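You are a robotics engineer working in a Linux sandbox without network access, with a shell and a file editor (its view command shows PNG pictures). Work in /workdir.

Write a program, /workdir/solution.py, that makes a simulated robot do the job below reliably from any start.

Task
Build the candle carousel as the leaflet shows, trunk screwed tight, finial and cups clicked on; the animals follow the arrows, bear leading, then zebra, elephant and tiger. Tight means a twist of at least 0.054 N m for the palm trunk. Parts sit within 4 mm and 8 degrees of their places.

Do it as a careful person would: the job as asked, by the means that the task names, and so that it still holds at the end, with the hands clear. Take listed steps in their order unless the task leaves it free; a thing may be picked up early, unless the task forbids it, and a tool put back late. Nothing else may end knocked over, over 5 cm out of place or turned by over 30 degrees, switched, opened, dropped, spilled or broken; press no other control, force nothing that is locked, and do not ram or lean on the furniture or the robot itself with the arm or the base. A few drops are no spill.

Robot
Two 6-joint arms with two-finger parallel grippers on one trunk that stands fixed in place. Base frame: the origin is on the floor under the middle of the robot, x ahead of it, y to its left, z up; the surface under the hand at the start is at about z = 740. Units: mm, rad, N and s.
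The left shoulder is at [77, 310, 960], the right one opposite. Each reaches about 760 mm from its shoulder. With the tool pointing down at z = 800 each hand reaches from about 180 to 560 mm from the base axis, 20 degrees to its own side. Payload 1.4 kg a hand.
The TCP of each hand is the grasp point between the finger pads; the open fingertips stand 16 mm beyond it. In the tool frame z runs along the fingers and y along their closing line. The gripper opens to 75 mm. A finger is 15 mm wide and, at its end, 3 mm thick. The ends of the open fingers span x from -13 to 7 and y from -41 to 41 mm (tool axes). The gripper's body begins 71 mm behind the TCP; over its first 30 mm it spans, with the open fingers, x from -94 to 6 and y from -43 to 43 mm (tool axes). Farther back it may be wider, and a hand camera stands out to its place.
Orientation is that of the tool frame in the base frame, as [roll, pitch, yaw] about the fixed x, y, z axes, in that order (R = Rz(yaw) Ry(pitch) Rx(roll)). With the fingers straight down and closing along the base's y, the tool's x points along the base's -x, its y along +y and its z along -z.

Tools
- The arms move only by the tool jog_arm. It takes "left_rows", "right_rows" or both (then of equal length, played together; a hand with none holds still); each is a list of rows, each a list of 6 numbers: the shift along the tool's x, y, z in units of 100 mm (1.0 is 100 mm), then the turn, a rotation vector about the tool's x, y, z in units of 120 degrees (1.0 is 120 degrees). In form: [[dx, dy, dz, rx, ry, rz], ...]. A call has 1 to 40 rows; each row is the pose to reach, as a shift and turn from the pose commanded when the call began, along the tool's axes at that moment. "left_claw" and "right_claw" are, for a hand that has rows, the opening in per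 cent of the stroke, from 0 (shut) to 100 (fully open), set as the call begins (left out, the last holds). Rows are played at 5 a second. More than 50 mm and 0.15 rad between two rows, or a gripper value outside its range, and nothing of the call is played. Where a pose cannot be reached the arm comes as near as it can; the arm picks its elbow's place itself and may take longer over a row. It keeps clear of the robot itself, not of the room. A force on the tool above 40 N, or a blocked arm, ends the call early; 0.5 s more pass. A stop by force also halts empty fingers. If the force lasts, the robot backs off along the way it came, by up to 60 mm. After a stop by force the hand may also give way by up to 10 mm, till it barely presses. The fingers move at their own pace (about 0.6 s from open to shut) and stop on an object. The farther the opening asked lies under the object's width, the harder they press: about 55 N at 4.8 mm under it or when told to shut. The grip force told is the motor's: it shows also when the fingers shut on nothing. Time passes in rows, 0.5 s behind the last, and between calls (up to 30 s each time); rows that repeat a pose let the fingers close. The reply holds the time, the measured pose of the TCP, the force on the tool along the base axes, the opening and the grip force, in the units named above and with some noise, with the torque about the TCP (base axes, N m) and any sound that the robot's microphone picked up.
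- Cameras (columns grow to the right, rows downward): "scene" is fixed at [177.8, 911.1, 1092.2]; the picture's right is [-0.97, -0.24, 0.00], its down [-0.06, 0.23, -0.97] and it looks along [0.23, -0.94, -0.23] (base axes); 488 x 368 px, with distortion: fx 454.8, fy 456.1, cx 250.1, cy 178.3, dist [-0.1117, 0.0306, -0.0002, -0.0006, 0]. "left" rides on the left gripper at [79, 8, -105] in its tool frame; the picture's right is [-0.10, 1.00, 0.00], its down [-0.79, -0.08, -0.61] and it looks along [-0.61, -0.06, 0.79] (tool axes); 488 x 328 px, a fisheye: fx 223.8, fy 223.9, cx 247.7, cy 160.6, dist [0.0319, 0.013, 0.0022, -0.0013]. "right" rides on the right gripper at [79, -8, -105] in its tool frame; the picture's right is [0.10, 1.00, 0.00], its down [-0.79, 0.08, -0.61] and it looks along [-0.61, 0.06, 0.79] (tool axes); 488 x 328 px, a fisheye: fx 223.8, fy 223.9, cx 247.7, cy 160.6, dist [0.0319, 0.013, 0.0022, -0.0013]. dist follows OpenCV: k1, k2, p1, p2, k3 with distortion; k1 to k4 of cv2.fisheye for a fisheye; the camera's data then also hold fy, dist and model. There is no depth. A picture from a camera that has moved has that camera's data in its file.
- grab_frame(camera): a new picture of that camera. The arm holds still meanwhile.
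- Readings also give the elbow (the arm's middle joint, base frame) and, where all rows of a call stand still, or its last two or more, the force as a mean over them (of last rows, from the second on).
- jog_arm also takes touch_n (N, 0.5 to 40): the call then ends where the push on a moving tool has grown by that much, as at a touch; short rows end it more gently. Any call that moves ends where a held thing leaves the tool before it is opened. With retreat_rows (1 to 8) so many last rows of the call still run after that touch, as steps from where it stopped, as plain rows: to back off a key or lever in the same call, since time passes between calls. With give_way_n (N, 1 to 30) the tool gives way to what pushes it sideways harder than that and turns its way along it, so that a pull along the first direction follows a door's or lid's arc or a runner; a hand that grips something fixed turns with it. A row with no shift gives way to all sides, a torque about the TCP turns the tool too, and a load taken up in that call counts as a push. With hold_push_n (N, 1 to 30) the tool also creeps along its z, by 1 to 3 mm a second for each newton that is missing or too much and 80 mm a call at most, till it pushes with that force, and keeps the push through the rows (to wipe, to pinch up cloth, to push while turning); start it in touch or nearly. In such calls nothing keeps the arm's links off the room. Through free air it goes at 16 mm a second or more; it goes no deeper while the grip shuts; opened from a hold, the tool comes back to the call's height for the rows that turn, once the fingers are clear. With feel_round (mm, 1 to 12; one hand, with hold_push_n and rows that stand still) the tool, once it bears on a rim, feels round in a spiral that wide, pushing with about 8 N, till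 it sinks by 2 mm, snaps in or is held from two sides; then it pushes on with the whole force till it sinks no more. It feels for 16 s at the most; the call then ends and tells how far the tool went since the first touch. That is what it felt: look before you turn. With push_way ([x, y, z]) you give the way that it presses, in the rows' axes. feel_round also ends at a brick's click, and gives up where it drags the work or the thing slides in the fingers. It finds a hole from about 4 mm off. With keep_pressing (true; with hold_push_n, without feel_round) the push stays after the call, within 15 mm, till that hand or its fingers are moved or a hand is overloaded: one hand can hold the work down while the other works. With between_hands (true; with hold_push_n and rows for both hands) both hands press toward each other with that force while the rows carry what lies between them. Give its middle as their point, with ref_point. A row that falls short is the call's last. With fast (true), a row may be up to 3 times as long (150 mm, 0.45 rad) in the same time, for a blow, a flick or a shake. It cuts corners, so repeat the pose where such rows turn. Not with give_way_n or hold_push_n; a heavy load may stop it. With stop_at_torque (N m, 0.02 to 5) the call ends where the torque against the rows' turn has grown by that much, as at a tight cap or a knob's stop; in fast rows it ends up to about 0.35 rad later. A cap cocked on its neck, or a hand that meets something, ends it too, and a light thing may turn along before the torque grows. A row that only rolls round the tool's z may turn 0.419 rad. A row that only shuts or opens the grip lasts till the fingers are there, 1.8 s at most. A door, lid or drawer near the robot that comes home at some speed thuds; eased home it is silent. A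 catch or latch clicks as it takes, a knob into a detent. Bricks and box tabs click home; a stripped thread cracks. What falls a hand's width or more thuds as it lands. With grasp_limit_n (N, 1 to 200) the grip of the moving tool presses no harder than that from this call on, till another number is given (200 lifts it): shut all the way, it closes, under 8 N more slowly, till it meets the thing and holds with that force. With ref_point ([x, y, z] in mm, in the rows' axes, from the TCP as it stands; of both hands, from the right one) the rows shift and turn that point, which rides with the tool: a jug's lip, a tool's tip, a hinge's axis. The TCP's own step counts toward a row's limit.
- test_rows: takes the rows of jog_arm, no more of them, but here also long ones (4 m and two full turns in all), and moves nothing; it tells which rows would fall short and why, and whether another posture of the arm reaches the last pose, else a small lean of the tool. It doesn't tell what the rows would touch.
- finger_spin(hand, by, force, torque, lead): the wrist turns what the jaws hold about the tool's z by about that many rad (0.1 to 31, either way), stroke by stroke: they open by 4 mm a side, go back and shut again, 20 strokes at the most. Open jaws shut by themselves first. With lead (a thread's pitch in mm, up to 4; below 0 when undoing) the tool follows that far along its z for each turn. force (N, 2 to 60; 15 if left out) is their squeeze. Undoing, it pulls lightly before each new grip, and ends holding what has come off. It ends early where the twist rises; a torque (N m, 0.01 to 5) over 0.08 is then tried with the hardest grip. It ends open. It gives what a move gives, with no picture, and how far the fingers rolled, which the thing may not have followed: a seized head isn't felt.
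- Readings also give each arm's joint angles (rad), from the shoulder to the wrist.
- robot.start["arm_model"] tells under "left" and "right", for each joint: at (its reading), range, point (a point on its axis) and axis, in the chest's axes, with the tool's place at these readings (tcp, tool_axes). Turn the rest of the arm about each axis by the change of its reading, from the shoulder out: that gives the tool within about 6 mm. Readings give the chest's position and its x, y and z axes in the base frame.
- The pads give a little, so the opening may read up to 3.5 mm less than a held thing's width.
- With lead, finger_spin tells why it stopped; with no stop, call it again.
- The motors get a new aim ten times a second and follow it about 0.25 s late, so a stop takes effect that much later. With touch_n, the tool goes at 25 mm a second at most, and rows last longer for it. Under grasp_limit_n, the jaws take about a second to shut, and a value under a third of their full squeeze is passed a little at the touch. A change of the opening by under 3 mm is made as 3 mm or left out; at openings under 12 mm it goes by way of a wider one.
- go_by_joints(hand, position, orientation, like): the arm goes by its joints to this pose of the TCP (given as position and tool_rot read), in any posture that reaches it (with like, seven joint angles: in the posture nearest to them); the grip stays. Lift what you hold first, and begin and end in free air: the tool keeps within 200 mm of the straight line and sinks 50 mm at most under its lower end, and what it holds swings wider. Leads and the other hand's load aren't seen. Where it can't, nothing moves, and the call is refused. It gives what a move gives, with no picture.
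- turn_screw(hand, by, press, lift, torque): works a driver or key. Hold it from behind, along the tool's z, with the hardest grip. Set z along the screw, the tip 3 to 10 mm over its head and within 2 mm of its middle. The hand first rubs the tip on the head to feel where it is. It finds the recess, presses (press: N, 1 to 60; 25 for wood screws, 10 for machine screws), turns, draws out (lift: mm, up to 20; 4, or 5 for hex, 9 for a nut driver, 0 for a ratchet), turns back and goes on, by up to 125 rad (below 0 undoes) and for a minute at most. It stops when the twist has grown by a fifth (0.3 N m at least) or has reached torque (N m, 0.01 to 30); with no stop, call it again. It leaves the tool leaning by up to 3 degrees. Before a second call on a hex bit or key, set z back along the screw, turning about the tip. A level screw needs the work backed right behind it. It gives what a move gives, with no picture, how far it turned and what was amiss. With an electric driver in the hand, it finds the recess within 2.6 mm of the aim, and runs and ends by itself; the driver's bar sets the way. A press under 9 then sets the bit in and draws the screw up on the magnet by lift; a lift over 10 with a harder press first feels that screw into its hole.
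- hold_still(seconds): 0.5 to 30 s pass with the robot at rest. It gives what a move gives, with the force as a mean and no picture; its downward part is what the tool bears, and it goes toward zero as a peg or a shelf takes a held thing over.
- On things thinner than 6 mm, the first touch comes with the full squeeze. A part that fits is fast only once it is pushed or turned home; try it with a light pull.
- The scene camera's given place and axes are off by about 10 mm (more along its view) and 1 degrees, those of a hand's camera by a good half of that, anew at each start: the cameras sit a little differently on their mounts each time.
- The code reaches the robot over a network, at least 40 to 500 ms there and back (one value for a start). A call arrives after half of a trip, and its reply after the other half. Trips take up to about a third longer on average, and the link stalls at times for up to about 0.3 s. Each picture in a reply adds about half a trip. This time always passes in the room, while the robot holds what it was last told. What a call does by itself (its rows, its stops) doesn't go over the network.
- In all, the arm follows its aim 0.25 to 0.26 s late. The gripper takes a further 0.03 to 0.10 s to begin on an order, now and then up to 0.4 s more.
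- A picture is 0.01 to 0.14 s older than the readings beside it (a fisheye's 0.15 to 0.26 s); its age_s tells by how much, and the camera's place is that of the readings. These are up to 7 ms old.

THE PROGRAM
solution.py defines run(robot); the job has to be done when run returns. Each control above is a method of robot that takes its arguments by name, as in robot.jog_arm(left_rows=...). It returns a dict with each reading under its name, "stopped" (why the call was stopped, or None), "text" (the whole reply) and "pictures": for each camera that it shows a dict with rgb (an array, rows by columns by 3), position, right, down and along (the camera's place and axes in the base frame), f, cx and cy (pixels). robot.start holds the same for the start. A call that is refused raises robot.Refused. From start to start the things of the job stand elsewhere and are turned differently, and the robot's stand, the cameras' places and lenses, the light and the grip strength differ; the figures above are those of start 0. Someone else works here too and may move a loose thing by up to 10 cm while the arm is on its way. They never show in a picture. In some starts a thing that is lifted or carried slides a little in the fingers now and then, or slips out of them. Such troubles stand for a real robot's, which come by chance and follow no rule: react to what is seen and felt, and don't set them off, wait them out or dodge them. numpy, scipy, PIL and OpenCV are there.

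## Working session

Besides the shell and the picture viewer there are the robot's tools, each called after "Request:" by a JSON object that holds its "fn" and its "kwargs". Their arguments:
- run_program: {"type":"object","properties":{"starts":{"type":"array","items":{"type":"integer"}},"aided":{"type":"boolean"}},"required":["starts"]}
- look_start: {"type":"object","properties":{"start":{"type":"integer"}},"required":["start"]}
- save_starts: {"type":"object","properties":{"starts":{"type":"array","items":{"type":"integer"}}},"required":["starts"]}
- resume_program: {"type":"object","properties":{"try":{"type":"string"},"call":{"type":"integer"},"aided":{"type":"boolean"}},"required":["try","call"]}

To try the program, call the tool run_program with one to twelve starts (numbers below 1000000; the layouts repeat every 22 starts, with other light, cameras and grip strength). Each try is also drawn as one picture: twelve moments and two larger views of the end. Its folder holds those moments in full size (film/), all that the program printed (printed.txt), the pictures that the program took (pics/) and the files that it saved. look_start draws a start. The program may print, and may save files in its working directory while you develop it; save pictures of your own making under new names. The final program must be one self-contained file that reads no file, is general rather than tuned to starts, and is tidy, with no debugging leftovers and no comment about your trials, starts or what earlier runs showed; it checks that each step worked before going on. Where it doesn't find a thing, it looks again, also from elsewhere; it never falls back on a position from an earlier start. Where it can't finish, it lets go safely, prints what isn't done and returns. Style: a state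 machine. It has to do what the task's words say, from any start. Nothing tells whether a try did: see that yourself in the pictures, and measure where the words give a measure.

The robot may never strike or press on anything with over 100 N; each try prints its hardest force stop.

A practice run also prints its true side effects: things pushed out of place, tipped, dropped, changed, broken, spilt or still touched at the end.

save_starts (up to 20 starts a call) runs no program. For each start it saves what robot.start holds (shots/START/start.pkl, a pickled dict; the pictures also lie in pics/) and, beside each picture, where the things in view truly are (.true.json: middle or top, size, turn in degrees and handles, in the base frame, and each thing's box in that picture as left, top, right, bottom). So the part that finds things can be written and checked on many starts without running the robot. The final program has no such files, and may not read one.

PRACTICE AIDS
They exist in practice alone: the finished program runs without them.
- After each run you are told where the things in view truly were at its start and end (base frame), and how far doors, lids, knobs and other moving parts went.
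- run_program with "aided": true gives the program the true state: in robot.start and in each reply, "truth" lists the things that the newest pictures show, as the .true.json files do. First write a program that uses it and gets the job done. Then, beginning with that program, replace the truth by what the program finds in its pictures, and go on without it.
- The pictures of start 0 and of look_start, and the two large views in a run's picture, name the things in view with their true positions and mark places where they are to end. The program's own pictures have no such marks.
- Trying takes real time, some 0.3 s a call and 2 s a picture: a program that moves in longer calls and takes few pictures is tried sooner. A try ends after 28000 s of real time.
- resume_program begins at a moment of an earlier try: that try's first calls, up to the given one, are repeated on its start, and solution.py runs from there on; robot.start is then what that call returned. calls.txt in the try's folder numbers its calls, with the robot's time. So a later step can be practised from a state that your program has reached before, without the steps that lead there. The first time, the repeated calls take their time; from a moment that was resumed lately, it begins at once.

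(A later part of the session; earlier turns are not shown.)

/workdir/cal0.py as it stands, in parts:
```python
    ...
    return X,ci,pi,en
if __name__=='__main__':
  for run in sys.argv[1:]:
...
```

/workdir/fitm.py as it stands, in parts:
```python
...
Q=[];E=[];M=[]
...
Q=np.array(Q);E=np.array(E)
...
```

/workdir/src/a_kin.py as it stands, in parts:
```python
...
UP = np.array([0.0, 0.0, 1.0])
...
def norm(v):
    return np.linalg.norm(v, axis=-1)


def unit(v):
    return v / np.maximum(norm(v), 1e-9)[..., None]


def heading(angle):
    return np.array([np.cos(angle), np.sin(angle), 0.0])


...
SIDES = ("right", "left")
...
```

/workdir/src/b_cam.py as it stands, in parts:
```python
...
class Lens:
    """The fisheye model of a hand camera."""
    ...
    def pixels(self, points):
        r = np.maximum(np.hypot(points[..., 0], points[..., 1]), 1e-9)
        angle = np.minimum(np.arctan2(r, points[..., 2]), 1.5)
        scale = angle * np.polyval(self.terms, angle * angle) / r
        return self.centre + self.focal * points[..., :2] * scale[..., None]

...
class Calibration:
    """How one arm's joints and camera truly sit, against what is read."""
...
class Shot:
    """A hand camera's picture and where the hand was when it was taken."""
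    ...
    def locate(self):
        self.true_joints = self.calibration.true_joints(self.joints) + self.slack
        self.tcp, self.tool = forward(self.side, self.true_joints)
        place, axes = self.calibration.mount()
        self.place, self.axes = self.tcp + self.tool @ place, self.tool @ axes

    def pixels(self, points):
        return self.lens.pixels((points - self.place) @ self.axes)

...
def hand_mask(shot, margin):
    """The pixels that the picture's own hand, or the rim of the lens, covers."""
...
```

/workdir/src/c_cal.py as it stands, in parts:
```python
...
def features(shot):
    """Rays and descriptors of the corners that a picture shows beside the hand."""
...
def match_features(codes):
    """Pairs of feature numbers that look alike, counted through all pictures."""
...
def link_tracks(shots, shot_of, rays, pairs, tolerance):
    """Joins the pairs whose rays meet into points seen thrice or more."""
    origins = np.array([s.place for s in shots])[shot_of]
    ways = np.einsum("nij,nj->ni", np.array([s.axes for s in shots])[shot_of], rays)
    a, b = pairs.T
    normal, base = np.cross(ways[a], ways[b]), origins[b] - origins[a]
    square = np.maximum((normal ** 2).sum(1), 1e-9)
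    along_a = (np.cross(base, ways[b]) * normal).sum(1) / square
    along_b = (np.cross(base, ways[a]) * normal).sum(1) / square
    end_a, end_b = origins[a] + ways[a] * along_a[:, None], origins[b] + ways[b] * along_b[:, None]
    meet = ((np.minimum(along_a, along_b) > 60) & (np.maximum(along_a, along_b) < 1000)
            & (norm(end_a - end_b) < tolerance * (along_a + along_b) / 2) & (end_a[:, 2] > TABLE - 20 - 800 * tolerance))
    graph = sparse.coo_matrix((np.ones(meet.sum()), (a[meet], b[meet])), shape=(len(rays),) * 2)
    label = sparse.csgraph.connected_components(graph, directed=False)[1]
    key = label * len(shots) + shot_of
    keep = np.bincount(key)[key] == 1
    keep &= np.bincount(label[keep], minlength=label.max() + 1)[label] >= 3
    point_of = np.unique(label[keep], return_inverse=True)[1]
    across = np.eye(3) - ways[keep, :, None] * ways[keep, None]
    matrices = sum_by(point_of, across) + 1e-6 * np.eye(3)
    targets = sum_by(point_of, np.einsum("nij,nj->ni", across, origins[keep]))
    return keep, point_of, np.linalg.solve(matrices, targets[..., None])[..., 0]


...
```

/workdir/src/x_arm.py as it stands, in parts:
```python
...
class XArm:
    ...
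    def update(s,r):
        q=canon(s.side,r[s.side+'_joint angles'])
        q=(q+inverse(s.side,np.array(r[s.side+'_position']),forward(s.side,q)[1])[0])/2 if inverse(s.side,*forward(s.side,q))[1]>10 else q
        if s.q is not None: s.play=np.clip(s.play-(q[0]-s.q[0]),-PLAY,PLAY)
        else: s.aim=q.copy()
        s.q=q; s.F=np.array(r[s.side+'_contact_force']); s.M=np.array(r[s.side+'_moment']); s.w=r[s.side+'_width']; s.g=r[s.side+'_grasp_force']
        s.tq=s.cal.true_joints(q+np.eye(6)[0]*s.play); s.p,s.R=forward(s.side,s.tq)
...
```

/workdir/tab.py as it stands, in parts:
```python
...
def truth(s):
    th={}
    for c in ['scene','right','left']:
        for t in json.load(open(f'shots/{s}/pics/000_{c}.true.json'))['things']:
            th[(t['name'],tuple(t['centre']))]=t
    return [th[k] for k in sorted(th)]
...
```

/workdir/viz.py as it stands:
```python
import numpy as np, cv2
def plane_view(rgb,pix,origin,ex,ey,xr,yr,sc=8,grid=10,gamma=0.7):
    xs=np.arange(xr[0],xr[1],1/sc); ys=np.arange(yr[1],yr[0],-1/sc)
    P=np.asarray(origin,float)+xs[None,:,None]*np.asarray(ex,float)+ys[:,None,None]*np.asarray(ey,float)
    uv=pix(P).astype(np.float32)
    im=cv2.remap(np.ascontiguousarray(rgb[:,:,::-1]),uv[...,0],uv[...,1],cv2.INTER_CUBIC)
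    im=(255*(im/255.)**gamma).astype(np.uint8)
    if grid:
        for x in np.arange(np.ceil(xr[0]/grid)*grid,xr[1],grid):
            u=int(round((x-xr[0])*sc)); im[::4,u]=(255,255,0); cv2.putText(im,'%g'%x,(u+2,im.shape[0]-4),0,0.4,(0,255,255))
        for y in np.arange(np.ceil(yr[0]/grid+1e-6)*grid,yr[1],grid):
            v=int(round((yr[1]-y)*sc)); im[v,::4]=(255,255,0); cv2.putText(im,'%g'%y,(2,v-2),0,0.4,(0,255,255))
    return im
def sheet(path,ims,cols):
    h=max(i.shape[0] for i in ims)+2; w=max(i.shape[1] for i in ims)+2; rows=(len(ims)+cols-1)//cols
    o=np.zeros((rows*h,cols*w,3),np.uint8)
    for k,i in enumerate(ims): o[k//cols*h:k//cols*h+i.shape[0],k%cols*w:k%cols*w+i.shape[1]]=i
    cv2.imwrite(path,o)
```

View /workdir/start0/pics/000_scene.png

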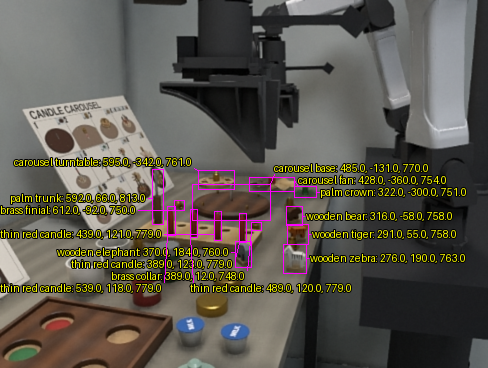

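```bash
cd /workdir && cat > lib.py <<'EOF'
import pickle,sys,numpy as np,cv2
exec(''.join(open('/workdir/src/'+f).read() for f in ('a_kin.py','b_cam.py','c_cal.py')))
from viz import *
import json,glob
np.set_printoptions(precision=2,suppress=True,linewidth=190)
def load(run):
    d=pickle.load(open(f'/workdir/runs/{run}/shots.pkl','rb')); c=pickle.load(open(f'/workdir/runs/{run}/cal.pkl','rb'))
    cals={}
    for s in SIDES:
        cals[s]=Calibration(s); vars(cals[s]).update(c[s])
    lens={}
    for s in SIDES:
        j=json.load(open(sorted(glob.glob(f'/workdir/runs/{run}/pics/*_{s}.json'))[0]))
        j['rgb']=d[0]['rgb']; lens[s]=Lens(j)
    o=[]
    for x in d:
        sh=Shot(x['rgb'],lens[x['side']],cals[x['side']],x['joints'],x['width']); sh.slack=x['slack']; sh.locate(); sh.tag=x['tag']; sh.truth=x['truth']; o.append(sh)
    return o,cals
EOF
ls runs/007_start11/pics | head -5; cat runs/007_start11/pics/000_right.json | head -40
python3 -c "
from lib import *
S,c=load('007_start11')
for i,s in enumerate(S): print(i,s.tag,s.side,s.place.round(0),s.tcp.round(0)) if s.tag!='cal' else 0
print(S[30].truth[:3])
"
```

```text
000_left.json
000_left.png
000_right.json
000_right.png
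000_scene.json
{"position": [213.0, -170.1, 1128.4], "right": [-0.0956, 0.9954, 0.0077], "down": [0.7836, 0.0706, 0.6173], "along": [0.6138, 0.0651, -0.7868], "f": 223.8, "cx": 247.7, "cy": 160.6, "fy": 223.9, "dist": [0.0319, 0.013, 0.0022, -0.0013], "model": "fisheye", "age_s": 0.218}26 collar right [ 237. -154.  916.] [293. -98. 810.]
27 collar right [ 213. -176.  883.] [ 293. -100.  810.]
28 collar right [ 194. -190.  836.] [ 290. -102.  810.]
29 bear right [ 204. -223.  916.] [ 279. -199.  809.]
30 bear right [ 170. -231.  883.] [ 277. -201.  809.]
31 bear right [ 144. -235.  869.] [ 270. -201.  843.]
32 bear right [ 212. -238.  909.] [ 255. -173.  801.]
33 bear right [ 189. -264.  880.] [ 252. -175.  805.]
34 bear right [ 172. -285.  868.] [ 248. -180.  840.]
35 crown right [ 171. -341.  911.] [ 248. -332.  804.]
36 crown right [ 127. -342.  978.] [ 230. -333.  896.]
37 tiger right [184. -75. 919.] [230. -11. 812.]
38 tiger right [ 159. -104.  886.] [225. -16. 813.]
39 tiger right [ 141. -126.  869.] [220. -22. 843.]
40 zebra left [184. 110. 912.] [244.  60. 811.]
41 zebra left [156. 134. 878.] [240.  65. 810.]
42 zebra left [136. 151. 868.] [233.  71. 846.]
43 zebra left [194. 123. 939.] [209.  47. 838.]
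44 zebra left [189. 157. 907.] [209.  50. 841.]
45 zebra left [182. 187. 877.] [204.  64. 853.]
46 finial left [184.  32. 906.] [244. -17. 804.]
47 finial left [159.  53. 873.] [242. -16. 805.]
48 finial left [141.  68. 868.] [238. -11. 845.]
49 finial left [200.  46. 958.] [202. -32. 857.]
50 finial left [198.  78. 927.] [199. -30. 859.]
51 finial left [198. 104. 883.] [198. -21. 861.]
52 cup left [293. 171. 904.] [361. 133. 803.]
53 cup left [261. 189. 872.] [355. 137. 804.]
54 cup left [238. 203. 826.] [347. 141. 803.]
55 turntable right [ 406. -353.  885.] [ 516. -344.  812.]
56 turntable right [ 370. -354.  845.] [ 499. -345.  818.]
57 turntable right [ 410. -326.  884.] [ 518. -356.  812.]
58 turntable right [ 376. -313.  844.] [ 502. -349.  818.]
59 fan right [ 307. -386.  918.] [ 387. -385.  811.]
60 fan right [ 247. -382.  882.] [ 358. -383.  809.]
61 fan right [ 211. -379.  846.] [ 341. -381.  821.]
62 base right [ 268. -223.  973.] [ 338. -186.  867.]
63 base right [ 324. -286.  950.] [ 363. -201.  856.]
64 base right [ 275. -220.  881.] [ 383. -167.  826.]
65 base right [ 256. -153.  849.] [ 384. -166.  819.]
66 base right [ 199. -249.  832.] [ 316. -192.  812.]
67 base right [ 330. -241.  847.] [ 406. -135.  826.]
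68 collar right [ 162. -205.  870.] [ 252. -142.  796.]
[{'name': 'carousel base', 'centre': [383.0, -165.0, 770.0], 'size': [196.0, 196.0, 60.0], 'yaw': -90.0, 'tilt': 0, 'foot_top_z': [740.0, 800.0]}, {'name': 'brass collar', 'centre': [255.0, -140.0, 748.0], 'size': [20.0, 20.0, 16.0], 'yaw': 24.0, 'tilt': 0, 'foot_top_z': [740.0, 756.0]}, {'name': 'carousel turntable', 'centre': [488.0, -352.0, 761.0], 'size': [108.0, 108.0, 43.0], 'yaw': -73.0, 'tilt': 0, 'foot_top_z': [740.0, 783.0]}]
```

```bash
cd /workdir && python3 -c "
from lib import *
S,c=load('007_start11')
def up(s,sc=1.5): return cv2.resize(np.ascontiguousarray(s.rgb[::-1,::-1,::-1]),None,fx=sc,fy=sc,interpolation=cv2.INTER_CUBIC)
sheet('v/a.png',[up(S[i]) for i in (62,63,64,65,66,67)],2)
sheet('v/b.png',[up(S[i]) for i in (55,56,59,61,35,54)],2)
"
```

```text
(no output)
```

View /workdir/v/a.png

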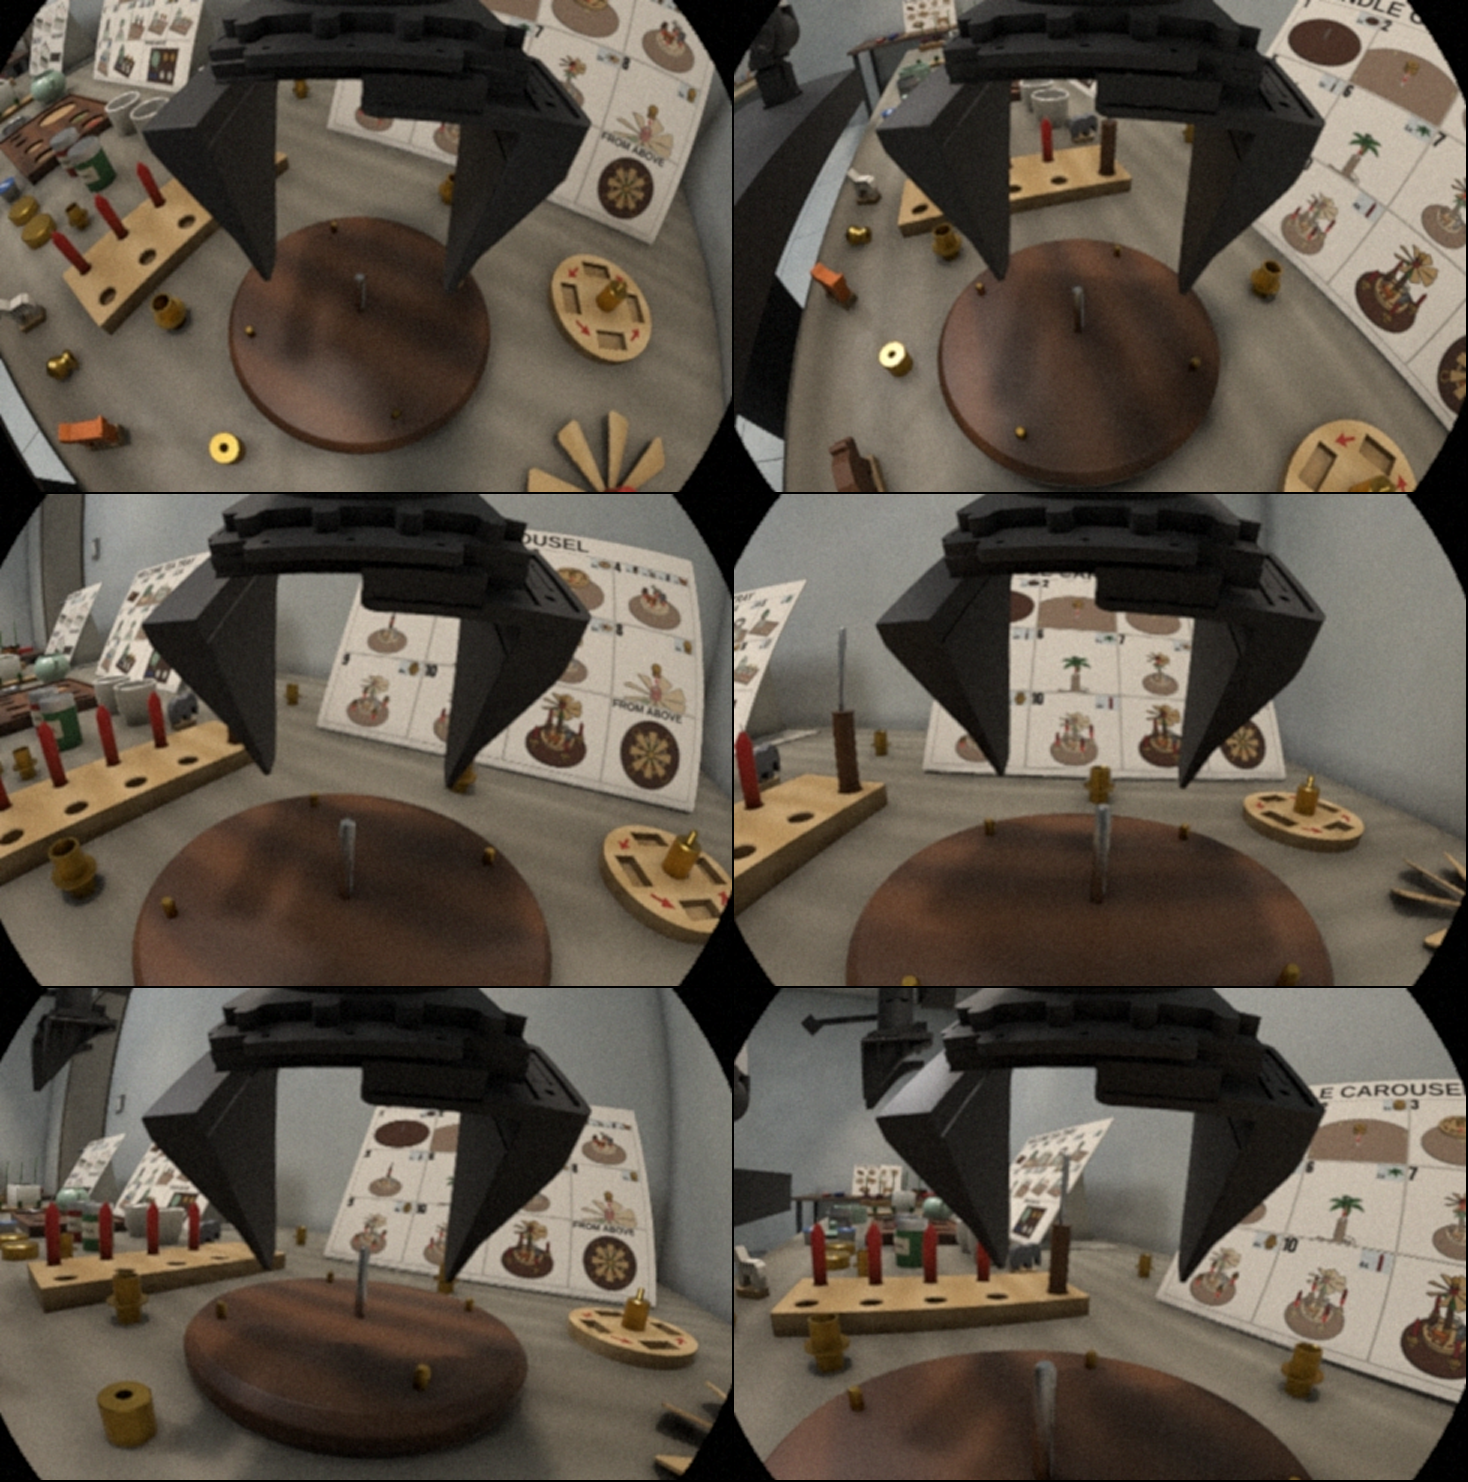

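View /workdir/v/b.png

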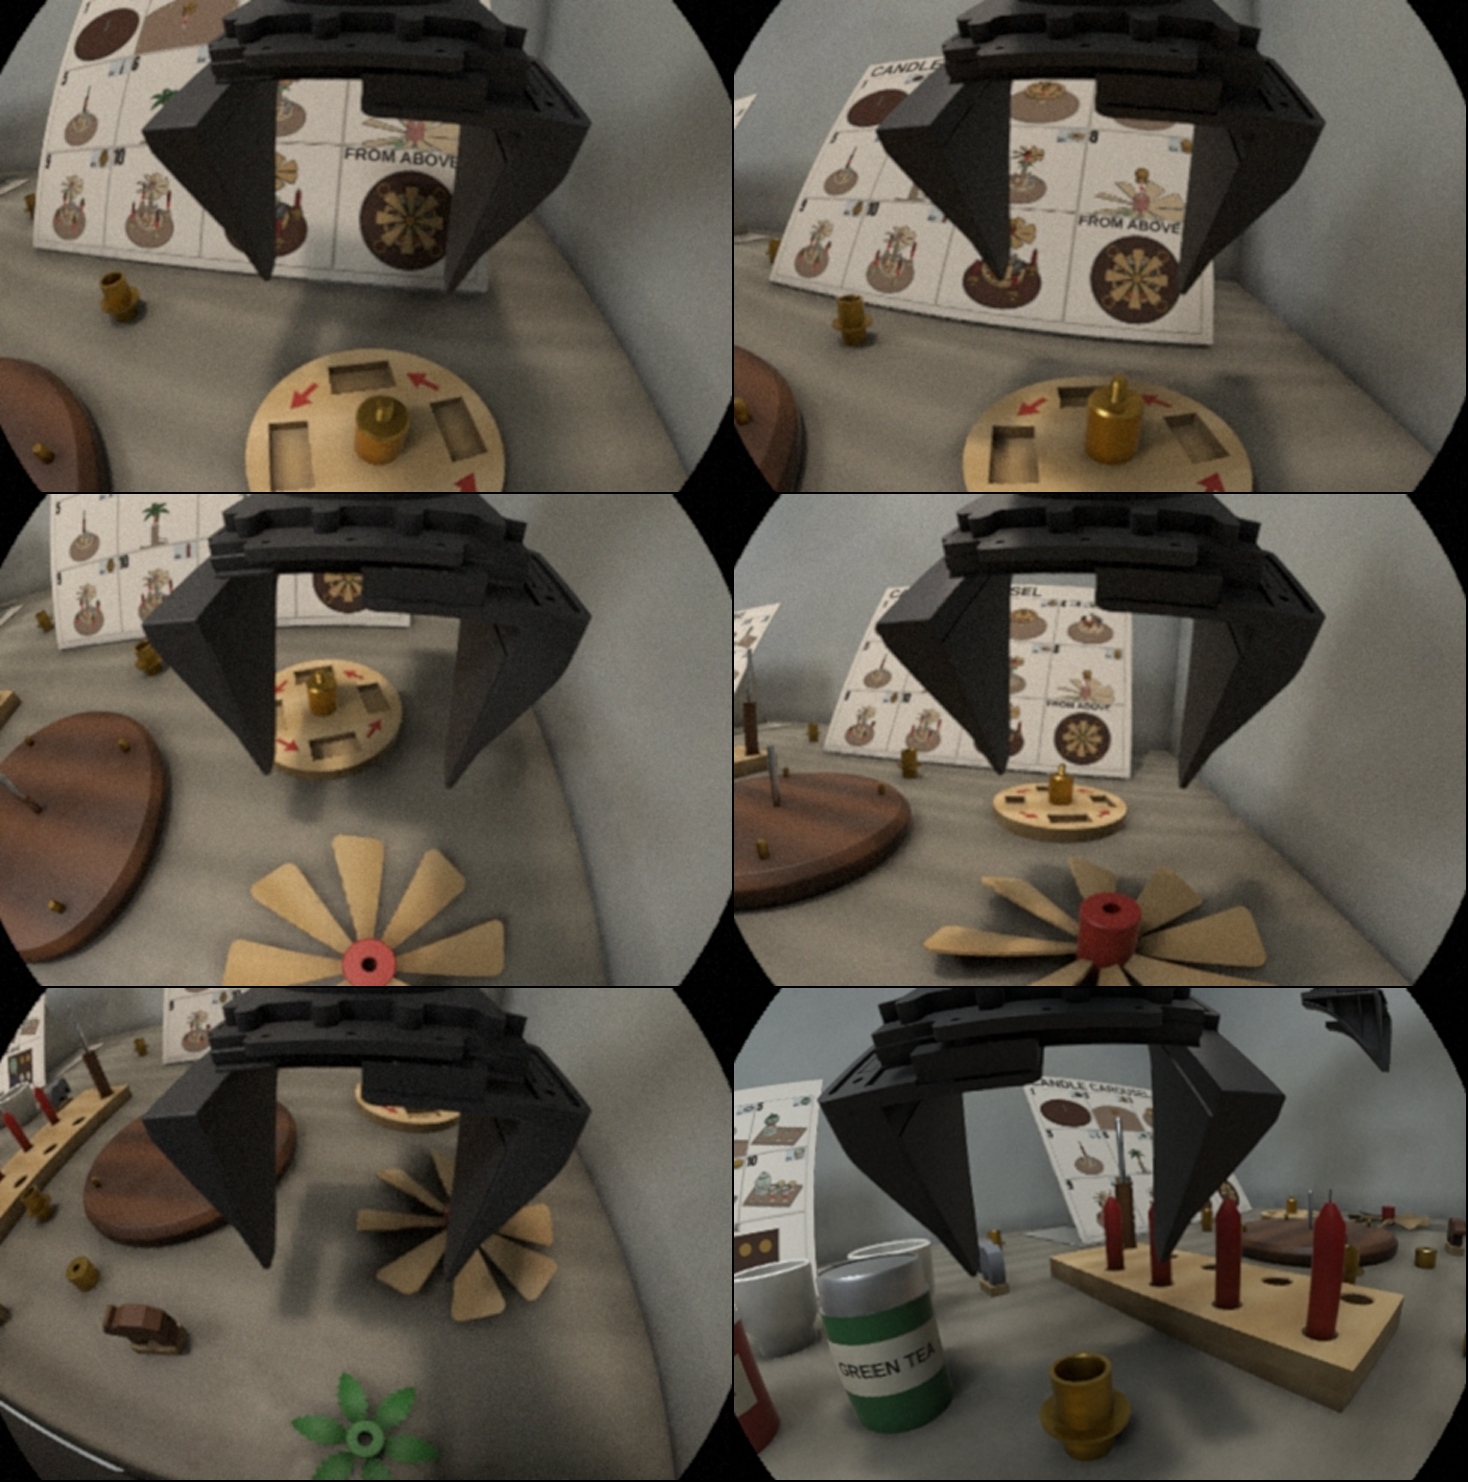

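```bash
cd /workdir && cat > m1.py <<'EOF'
from lib import *
S,c=load('007_start11')
def side(s,p,xr,zr,sc=10,grid=5,**k):
    d=np.r_[np.array(p)-s.place[:2],0]; d=unit(d); ex=np.array([d[1],-d[0],0])
    im=plane_view(s.rgb,s.pixels,[p[0],p[1],740],ex,UP,xr,zr,sc,grid,**k)
    el=np.degrees(np.arctan2(s.place[2]-740-np.mean(zr),norm(np.array(p)-s.place[:2])))
    cv2.putText(im,'el %.0f'%el,(30,14),0,0.5,(255,255,255)); return im
def top(s,p,z,r,sc=10,grid=5,yaw=0,**k):
    a=np.radians(yaw)
    return plane_view(s.rgb,s.pixels,[p[0],p[1],z],heading(a),heading(a+np.pi/2),(-r,r),(-r,r),sc,grid,**k)
if __name__=='__main__':
  sheet('v/a.png',[side(S[54],(318,166),(-22,22),(-10,42)),side(S[53],(318,166),(-22,22),(-10,42)),side(S[66],(255,-140),(-22,22),(-10,42)),
   side(S[56],(488,-352),(-22,22),(-2,50)),side(S[61],(329,-386),(-22,22),(-10,42)),side(S[67],(383,-165),(-22,22),(14,66)),
   side(S[65],(383,-165),(-22,22),(14,66)),side(S[66],(383,-165),(-22,22),(14,66)),side(S[61],(488,-352),(-22,22),(-2,50))],3)
EOF
python3 m1.py
```

```text
(no output)
```

View /workdir/v/a.png

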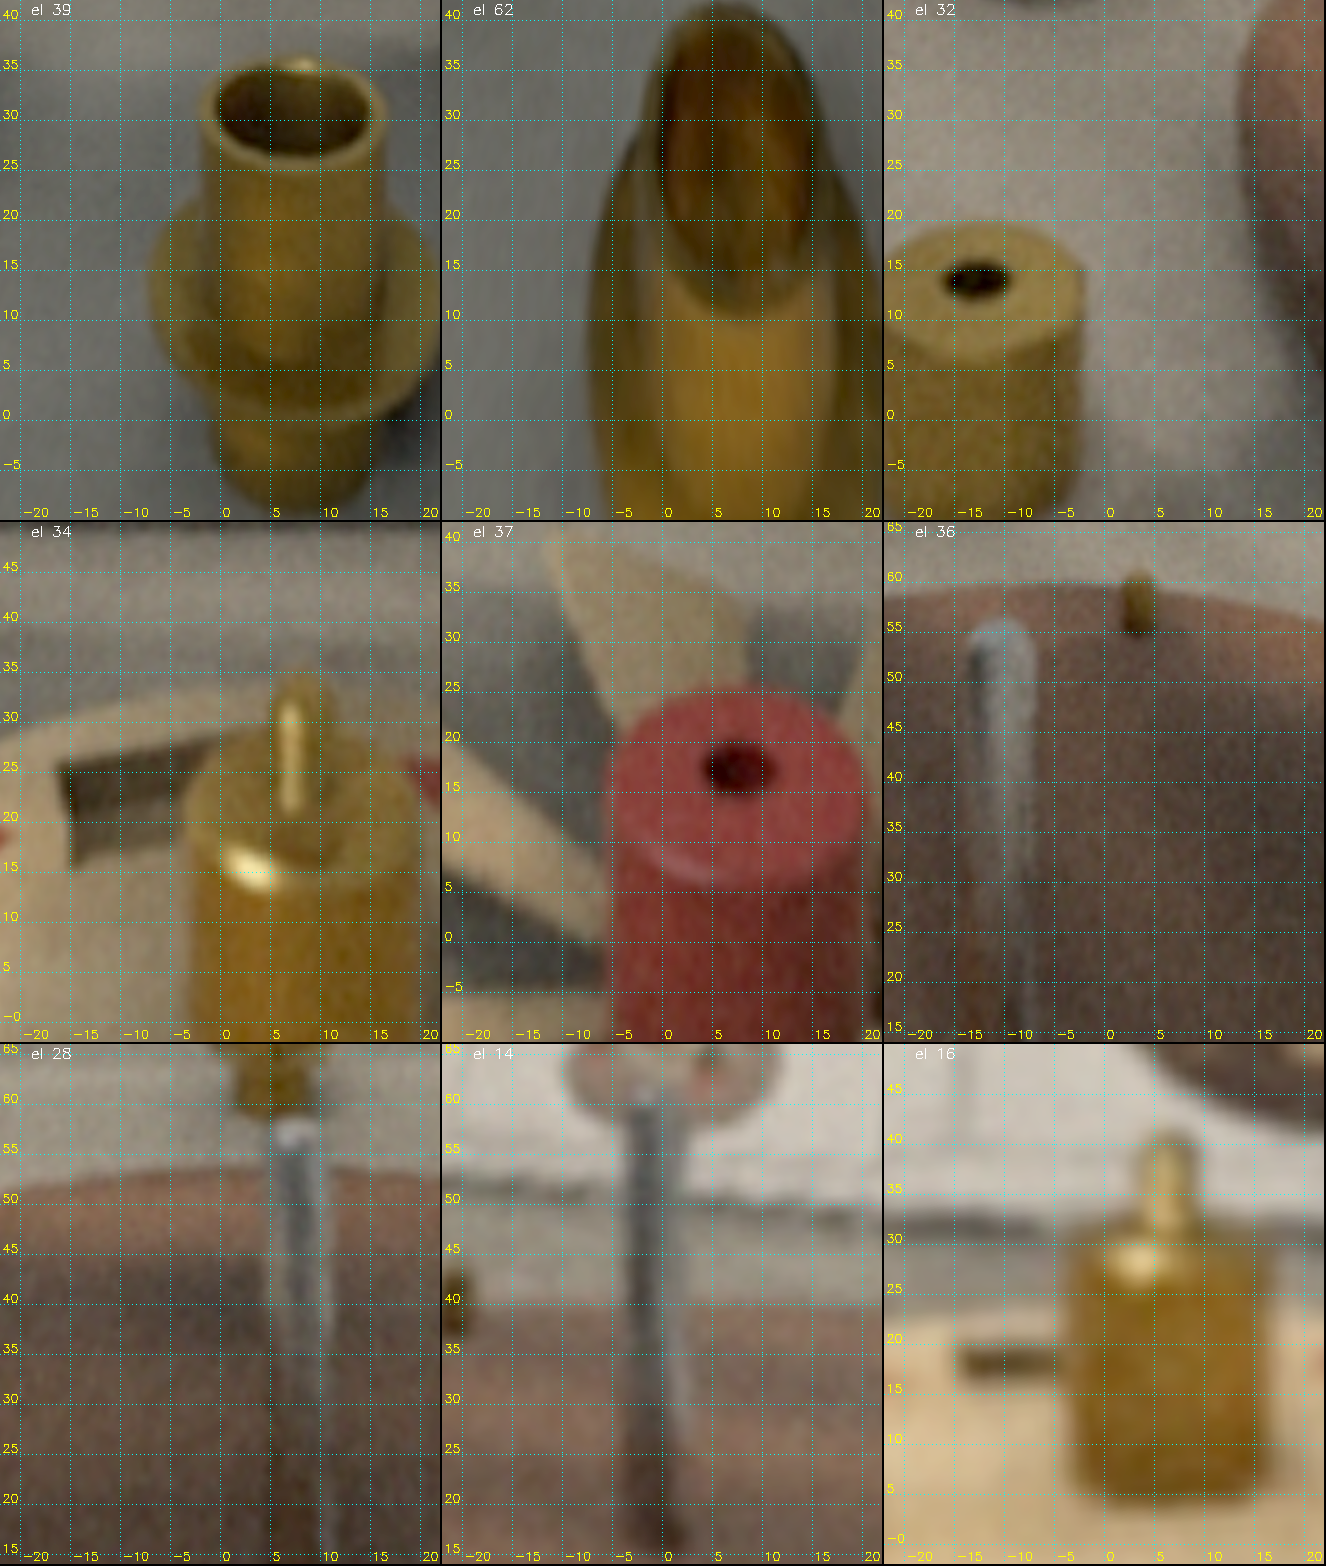

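```bash
cd /workdir && cat > m2.py <<'EOF'
from lib import *
S,c=load('007_start11')
for s in SIDES: print(s,c[s].offsets*1e3,c[s].shift,c[s].twist*1e3)
def pts(shots):
    rays,codes=zip(*(features(s) for s in shots)); shot_of=np.repeat(np.arange(len(shots)),[len(r) for r in rays]); rays,pairs=np.vstack(rays),match_features(codes)
    keep,point_of,points=link_tracks(shots,shot_of,rays,pairs,0.01)
    so=shot_of[keep]; e=norm(unit(points[point_of]-np.array([s.place for s in shots])[so])-np.einsum('nij,nj->ni',np.array([s.axes for s in shots])[so],rays[keep]))*224
    return points,point_of,so,e
P,po,so,e=pts(S)
print([ (i,round(float(np.median(e[so==i])),2)) for i in range(len(S)) if (so==i).sum()>3])
n=np.bincount(po); Q=P[(n>=5)&(P[:,2]<790)]
for q in Q[np.argsort(Q[:,1])][::2]: print(q.round(1),end=' ')
EOF
python3 m2.py; sed -n 1,200p fitm.py | head -60; cat an2.py
```

```text
right [-14.84  -3.16   0.14  65.47  -8.07   6.83] [-1.36 -1.37 -2.15] [-6.53 -1.32 -0.63]
left [-17.53  -0.52 -13.6   28.64  -4.94  -2.15] [-1.11 -8.52  4.23] [ 8.19 -7.41  3.01]
[(0, 0.44), (1, 0.43), (2, 0.48), (3, 0.45), (4, 0.32), (5, 0.34), (6, 0.45), (7, 0.48), (8, 0.46), (9, 0.43), (10, 0.4), (11, 0.38), (12, 0.41), (13, 0.41), (14, 0.3), (15, 0.42), (16, 0.41), (17, 0.7), (18, 0.42), (19, 0.53), (20, 0.54), (21, 0.46), (22, 0.56), (23, 0.32), (24, 0.39), (25, 0.49), (26, 0.57), (27, 0.73), (28, 0.56), (29, 0.46), (30, 0.38), (31, 0.54), (32, 0.58), (33, 0.53), (34, 0.48), (35, 0.47), (36, 0.74), (37, 1.01), (38, 1.11), (39, 0.78), (40, 0.85), (41, 0.65), (42, 0.59), (43, 0.78), (44, 0.52), (45, 0.42), (46, 0.71), (47, 0.54), (48, 0.47), (49, 0.75), (50, 0.57), (51, 0.67), (52, 0.87), (53, 0.87), (54, 0.88), (55, 0.89), (56, 1.28), (57, 0.84), (58, 0.85), (59, 0.75), (60, 0.67), (61, 0.74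), (62, 0.52), (63, 0.55), (64, 0.6), (65, 0.78), (66, 0.56), (67, 0.73), (68, 0.54)]
[ 216.  -519.6  752. ] [ 591.1 -426.8  751.5] [ 587.1 -418.9  745.3] [ 595.2 -409.9  764.1] [ 461.9 -398.5  753.7] [ 590.6 -397.5  741.1] [ 452.7 -396.1  754.3] [ 493.7 -395.1  752.2] [ 239.6 -392.6  757. ] [ 309.9 -387.7  762.9] [ 603.6 -385.4  774.8] [ 608.9 -383.6  781.7] [ 511.  -383.2  764.3] [ 628.3 -382.9  781.1] [ 607.5 -380.6  779.4] [ 603.6 -376.7  776.5] [ 473.3 -375.4  757.7] [ 600.  -371.9  762.5] [ 611.  -370.4  788.9] [ 517.9 -367.7  762.2] [ 608.7 -363.   787.6] [ 616.6 -360.5  785.9] [ 523.5 -360.1  757.3] [ 607.9 -359.4  782.1] [ 582.2 -358.2  747.2] [ 608.7 -356.5  779. ] [ 268.8 -353.5  754.8] [ 426.3 -350.2  752.2] [ 306.1 -346.1  752.2] [ 479.7 -342.9  754.9] [ 433.8 -342.7  754.9] [ 439.7 -340.3  755.5] [ 481.3 -338.9  755.3] [ 514.6 -337.6  752.5] [ 517.  -337.   760.8] [ 443.6 -333.9  754.3] [ 184.8 -331.6  757.8] [ 450.7 -330.1  755.3] [ 495.6 -327.8  752.7] [ 437.4 -327.5  753.3] [ 505.9 -327.   751.8] [ 486.6 -323.8  755.3] [ 592.5 -322.   756.1] [ 182.9 -321.4  753.7] [ 592.7 -315.4  767.1] [ 477.  -314.5  754.3] [ 449.8 -307.2  749.9] [ 609.  -302.6  787.7] [ 590.1 -299.7  759.8] [ 602.2 -290.7  774.6] [ 605.2 -285.9  780.4] [ 599.5 -282.8  768.3] [ 605.9 -281.2  781.8] [ 608.1 -276.3  784.4] [ 294.2 -275.7  742. ] [ 602.6 -274.4  775.7] [ 578.4 -271.1  748.6] [ 594.2 -267.2  773. ] [ 608.9 -265.5  786.3] [ 560.1 -263.3  736.8] [ 604.9 -259.4  777.4] [ 600.4 -254.   778.7] [ 603.2 -249.5  774.8] [ 532.8 -249.   784. ] [ 210.  -235.7  764.5] [ 423.7 -231.1  761.5] [ 592.7 -220.9  762.7] [ 570.6 -215.   765.9] [ 218.9 -212.1  761.7] [ 202.7 -207.1  764.1] [ 529.5 -202.7  751.6] [ 605.5 -195.3  783.3] [ 606.  -188.2  781.6] [ 400.  -187.1  759.3] [ 604.1 -185.3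  776.4] [ 600.5 -182.8  775.7] [ 573.4 -182.3  768.6] [ 604.1 -179.4  780.7] [ 535.1 -178.7  750.1] [ 530.6 -175.9  766.9] [ 598.4 -173.9  771.7] [ 574.8 -169.7  749.1] [ 603.5 -166.   779. ] [ 606.4 -161.7  784. ] [ 487.7 -158.1  747.6] [ 609.6 -156.4  789.8] [ 606.1 -156.3  785.3] [ 603.6 -155.   779.9] [ 605.6 -152.1  784.5] [ 523.2 -146.9  780.3] [ 241.4 -144.5  761.3] [ 610.4 -143.5  789.1] [ 589.5 -138.2  759.7] [ 520.1 -134.8  761.5] [ 424.  -117.4  764.6] [ 424.4 -116.5  762.9] [ 314.8 -115.1  771.1] [ 583.3 -111.6  751.5] [ 575.  -105.5  766.2] [591.6 -98.7 768.9] [572.9 -93.4 762.8] [527.  -89.9 766.1] [606.2 -87.7 786.8] [597.4 -83.6 771.9] [606.9 -79.6 788. ] [581.7 -79.2 744.8] [200.  -76.1 776.7] [600.1 -73.7 777.6] [596.2 -71.8 770.7] [202.2 -70.2 767.6] [200.6 -67.2 771.1] [201.6 -65.5 768.7] [198.8 -62.7 771.6] [599.5 -57.7 775.6] [608.5 -55.7 772.2] [169.9 -53.  773.7] [589.9 -52.1 751.7] [554.8 -48.5 742.8] [549.2 -31.3 748.3] [768.9 -26.9 743.1] [581.3 -22.7 744.8] [497.1 -17.  749.9] [584.7 -15.9 751.3] [573.9 -11.  764. ] [584.5  -8.2 759.5] [461.6  -4.6 759.8] [487.8  -3.9 762. ] [364.7  -0.3 761.6] [485.4   0.7 768.3] [472.4   4.3 769.2] [254.5  10.7 762.6] [197.8  13.7 757.9] [203.4  14.7 757.9] [401.6  17.3 757.5] [193.8  18.5 761.2] [269.8  21.9 761.9] [406.4  22.2 755.1] [603.2  33.2 747.5] [370.2  58.3 758.6] [372.3  61.8 766.2] [384.4  64.1 765.9] [322.7  64.3 766.6] [658.1  67.3 767.7] [273.4  69.8 765.8] [497.4  71.7 760.5] [650.4  79.6 763.7] [653.2  80.2 769.8] [269.   85.8 762.3] [648.9  88.8 755.5] [657.9  90.7 763. ] [250.6  93.  750.1] [186.   97.6 754. ] [192.4  99.2 759.4] [200.4 106.6 781.6] [513.4 127.1 761.9] [691.5 231.3 736.1] [482.1 239.9 758.9] [712.8 283.5 739.4] [249.6 287.2 749.6] [352.  293.7 777.4] [782.  306.6 751. ]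 [776.9 329.  758.1] [596.  337.1 763.3] [603.1 346.7 772.2] [599.2 359.4 762.8] [604.  373.2 771.2] [598.3 383.1 762.3] [265.1 391.5 765.9] [603.8 398.1 766.7] [614.  407.1 785. ] [602.4 425.3 758.4] [249.4 466.9 750.2] [249.9 505.6 758.5] [613.3 535.1 783.7] [598.7 579.1 761.1] [435.2 629.3 759.2] [606.5 645.3 771.5] from ba import *
from scipy.optimize import least_squares
run=sys.argv[1]
L=[r for r in pickle.load(open(run+'/log.pkl','rb')) if 'tag' in r]
C,Rs,C1,R1,X,cnt,obs,en=pickle.load(open(run+'/ba.pkl','rb'))
Q=[];E=[];M=[]
for r,c,R in zip(L,C,Rs):
    d=r['reading']; pm=np.array(d['right_position']);Rm=Rot.from_euler('xyz',d['right_tool_rot']).as_matrix()
    M.append(np.r_[Rm.T@(c-pm),Rot.from_matrix(Rm.T@R).as_rotvec()])
M=np.array(M); print(M.mean(0),M.std(0)*[1,1,1,1e3,1e3,1e3]); mp=M.mean(0)[:3]; mR=Rot.from_rotvec(M.mean(0)[3:]).as_matrix()
for r,c,R in zip(L,C,Rs):
    Rt=R@mR.T; q=ik('right',c-Rt@mp,Rt)[0]; Q.append(q); E.append(ik('right',*r['reading']['cmd'][1:])[0]-q)
Q=np.array(Q);E=np.array(E)
def grav(q):
    def U(a):
        p,R=fk('right',a); W=p-R@TOOL
        el=Ry(a[1])@[0,0,264]; wr=el+Ry(a[1]+a[2])@[245,0,60]
        return 9.81e-3*(1.5*el[2]/2+1.0*(el[2]+wr[2])/2+0.8*W[2]+0.7*(W+R@[0,0,70])[2])
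    return np.array([(U(q+1e-4*e)-U(q-1e-4*e))/2e-4 for e in np.eye(6)])
G=np.array([grav(q) for q in Q])
def res(x,use):
    x=x*use
    o=[]
    for i in range(len(Q)):
        q=Q[i]+x[:6]*1e-3+x[19:25]*1e-3*np.tanh(E[i]/2e-3)+x[25:31]*1e-3*(G[i]-G.mean(0))+x[31:37]*1e-3*(Q[i]-Q.mean(0))
        p,R=fk('right',q); c=p+R@(mp+x[6:9]); R=R@Rot.from_rotvec(x[9:12]*1e-3).as_matrix()@mR
        Gr=Rot.from_rotvec(x[15:18]*1e-3).as_matrix(); c2=Gr@(C1[i]-C1.mean(0))*(1+x[18]*1e-3)+C1.mean(0)+x[12:15]
        o.append(np.r_[c-c2,Rot.from_matrix(R@(Gr@R1[i]).T).as_rotvec()*200])
    return np.r_[np.ravel(o),x*0.01]
for name,k in (('offsets',19),('backlash',25),('grav',31),('gain',37)):
    use=np.arange(37)<k
    s=least_squares(res,np.zeros(37),args=(use,),method='lm'); r=s.fun[:-37].reshape(-1,6)
    print(name,'rms',r.std(0),'wide',r[-30:].std(0)); x=s.x
    print('  q',x[:6],'cam',x[6:12],'world',x[12:19],'\n  bl',x[19:25],'grav',x[25:31],'gain',x[31:])
use=np.arange(37)<31; x=least_squares(res,np.zeros(37),args=(use,),method='lm').x; x[19:25]=0
r=res(x,use)[:-37].reshape(-1,6)
for i in range(0,41):
    d=L[i]['reading']; pm=np.array(d['right_position']);Rm=Rot.from_euler('xyz',d['right_tool_rot']).as_matrix()
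    print(i,'E',E[i]*1e3,'yawres %.1f'%(-r[i,5]*5),'drift',(Q[i]-ik('right',pm,Rm)[0])*1e3)
__name__='x'
exec(open('cal0.py').read()); from viz import *
ims=[]
for run in ('runs/006_start11','runs/006_start17'):
    shots,cal,L=load(run); calibrate(shots,cal)
    for side in SIDES:
        c=[r for r in L if r.get('tag')=='claw' and side in r['pictures']]; pl,ax=cal[side].mount(); ln=Lens(c[0]['pictures'][side])
        for r in (c[0],c[3]):
            if run.endswith('17') and r is c[0]: continue
            ims.append(plane_view(r['pictures'][side]['rgb'],lambda P:ln.pixels((P-pl)@ax),[7,0,0],[0,1,0],[0,0,1],(-70,70),(-95,25),4.5))
sheet('v/a.png',ims,3)
```

```bash
cd /workdir && cat > m3.py <<'EOF'
from m1 import *
T={}
for s in S:
    for t in s.truth or []: T[(t['name'],tuple(t['centre']))]=t
for k in sorted(T): print(k,T[k]['foot_top_z'])
def best(p,z,n=2):
    sc=[]
    for s in S[:68]:
        P=np.r_[p,z]; uv=s.pixels(P); u,v=np.round(uv).astype(int)
        if not(20<u<468 and 15<v<313) or hand_mask(s,8)[v,u]: continue
        d=P-s.place; sc.append((norm(d)/(-d[2]/norm(d))**3,s))
    sc.sort(key=lambda x:x[0]); return [x[1] for x in sc[:n]]
ims=[]
for p,z in (((255,-140),756),((318,166),770),((329,-386),768),((197,-339),762),((488,-352),773),((383,-165),800),((284,75),810),((209,21),750)):
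    for s in best(p,z): ims.append(top(s,p,z,30,5,10))
sheet('v/a.png',ims,4)
EOF
python3 m3.py
```

```text
('brass collar', (188.0, -134.0, 748.0)) [740.0, 756.0]
('brass collar', (255.0, -140.0, 748.0)) [740.0, 756.0]
('brass finial', (209.0, 21.0, 750.0)) [736.0, 764.0]
('candle cup', (318.0, 166.0, 755.0)) [740.0, 770.0]
('candle cup', (662.0, 90.0, 755.0)) [740.0, 770.0]
('carousel base', (383.0, -165.0, 770.0)) [740.0, 800.0]
('carousel fan', (329.0, -386.0, 754.0)) [740.0, 768.0]
('carousel turntable', (488.0, -352.0, 761.0)) [740.0, 783.0]
('palm crown', (197.0, -339.0, 751.0)) [740.0, 762.0]
('palm trunk', (486.0, 15.0, 813.0)) [748.0, 878.0]
('thin red candle', (284.0, 75.0, 779.0)) [748.0, 810.0]
('thin red candle', (334.0, 73.0, 779.0)) [748.0, 810.0]
('thin red candle', (384.0, 70.0, 779.0)) [748.0, 810.0]
('thin red candle', (434.0, 68.0, 779.0)) [748.0, 810.0]
('wooden bear', (227.0, -218.0, 758.0)) [740.0, 776.0]
('wooden elephant', (508.0, 139.0, 760.0)) [740.0, 781.0]
('wooden tiger', (199.0, -57.0, 758.0)) [740.0, 776.0]
('wooden zebra', (208.0, 102.0, 763.0)) [740.0, 786.0]
```

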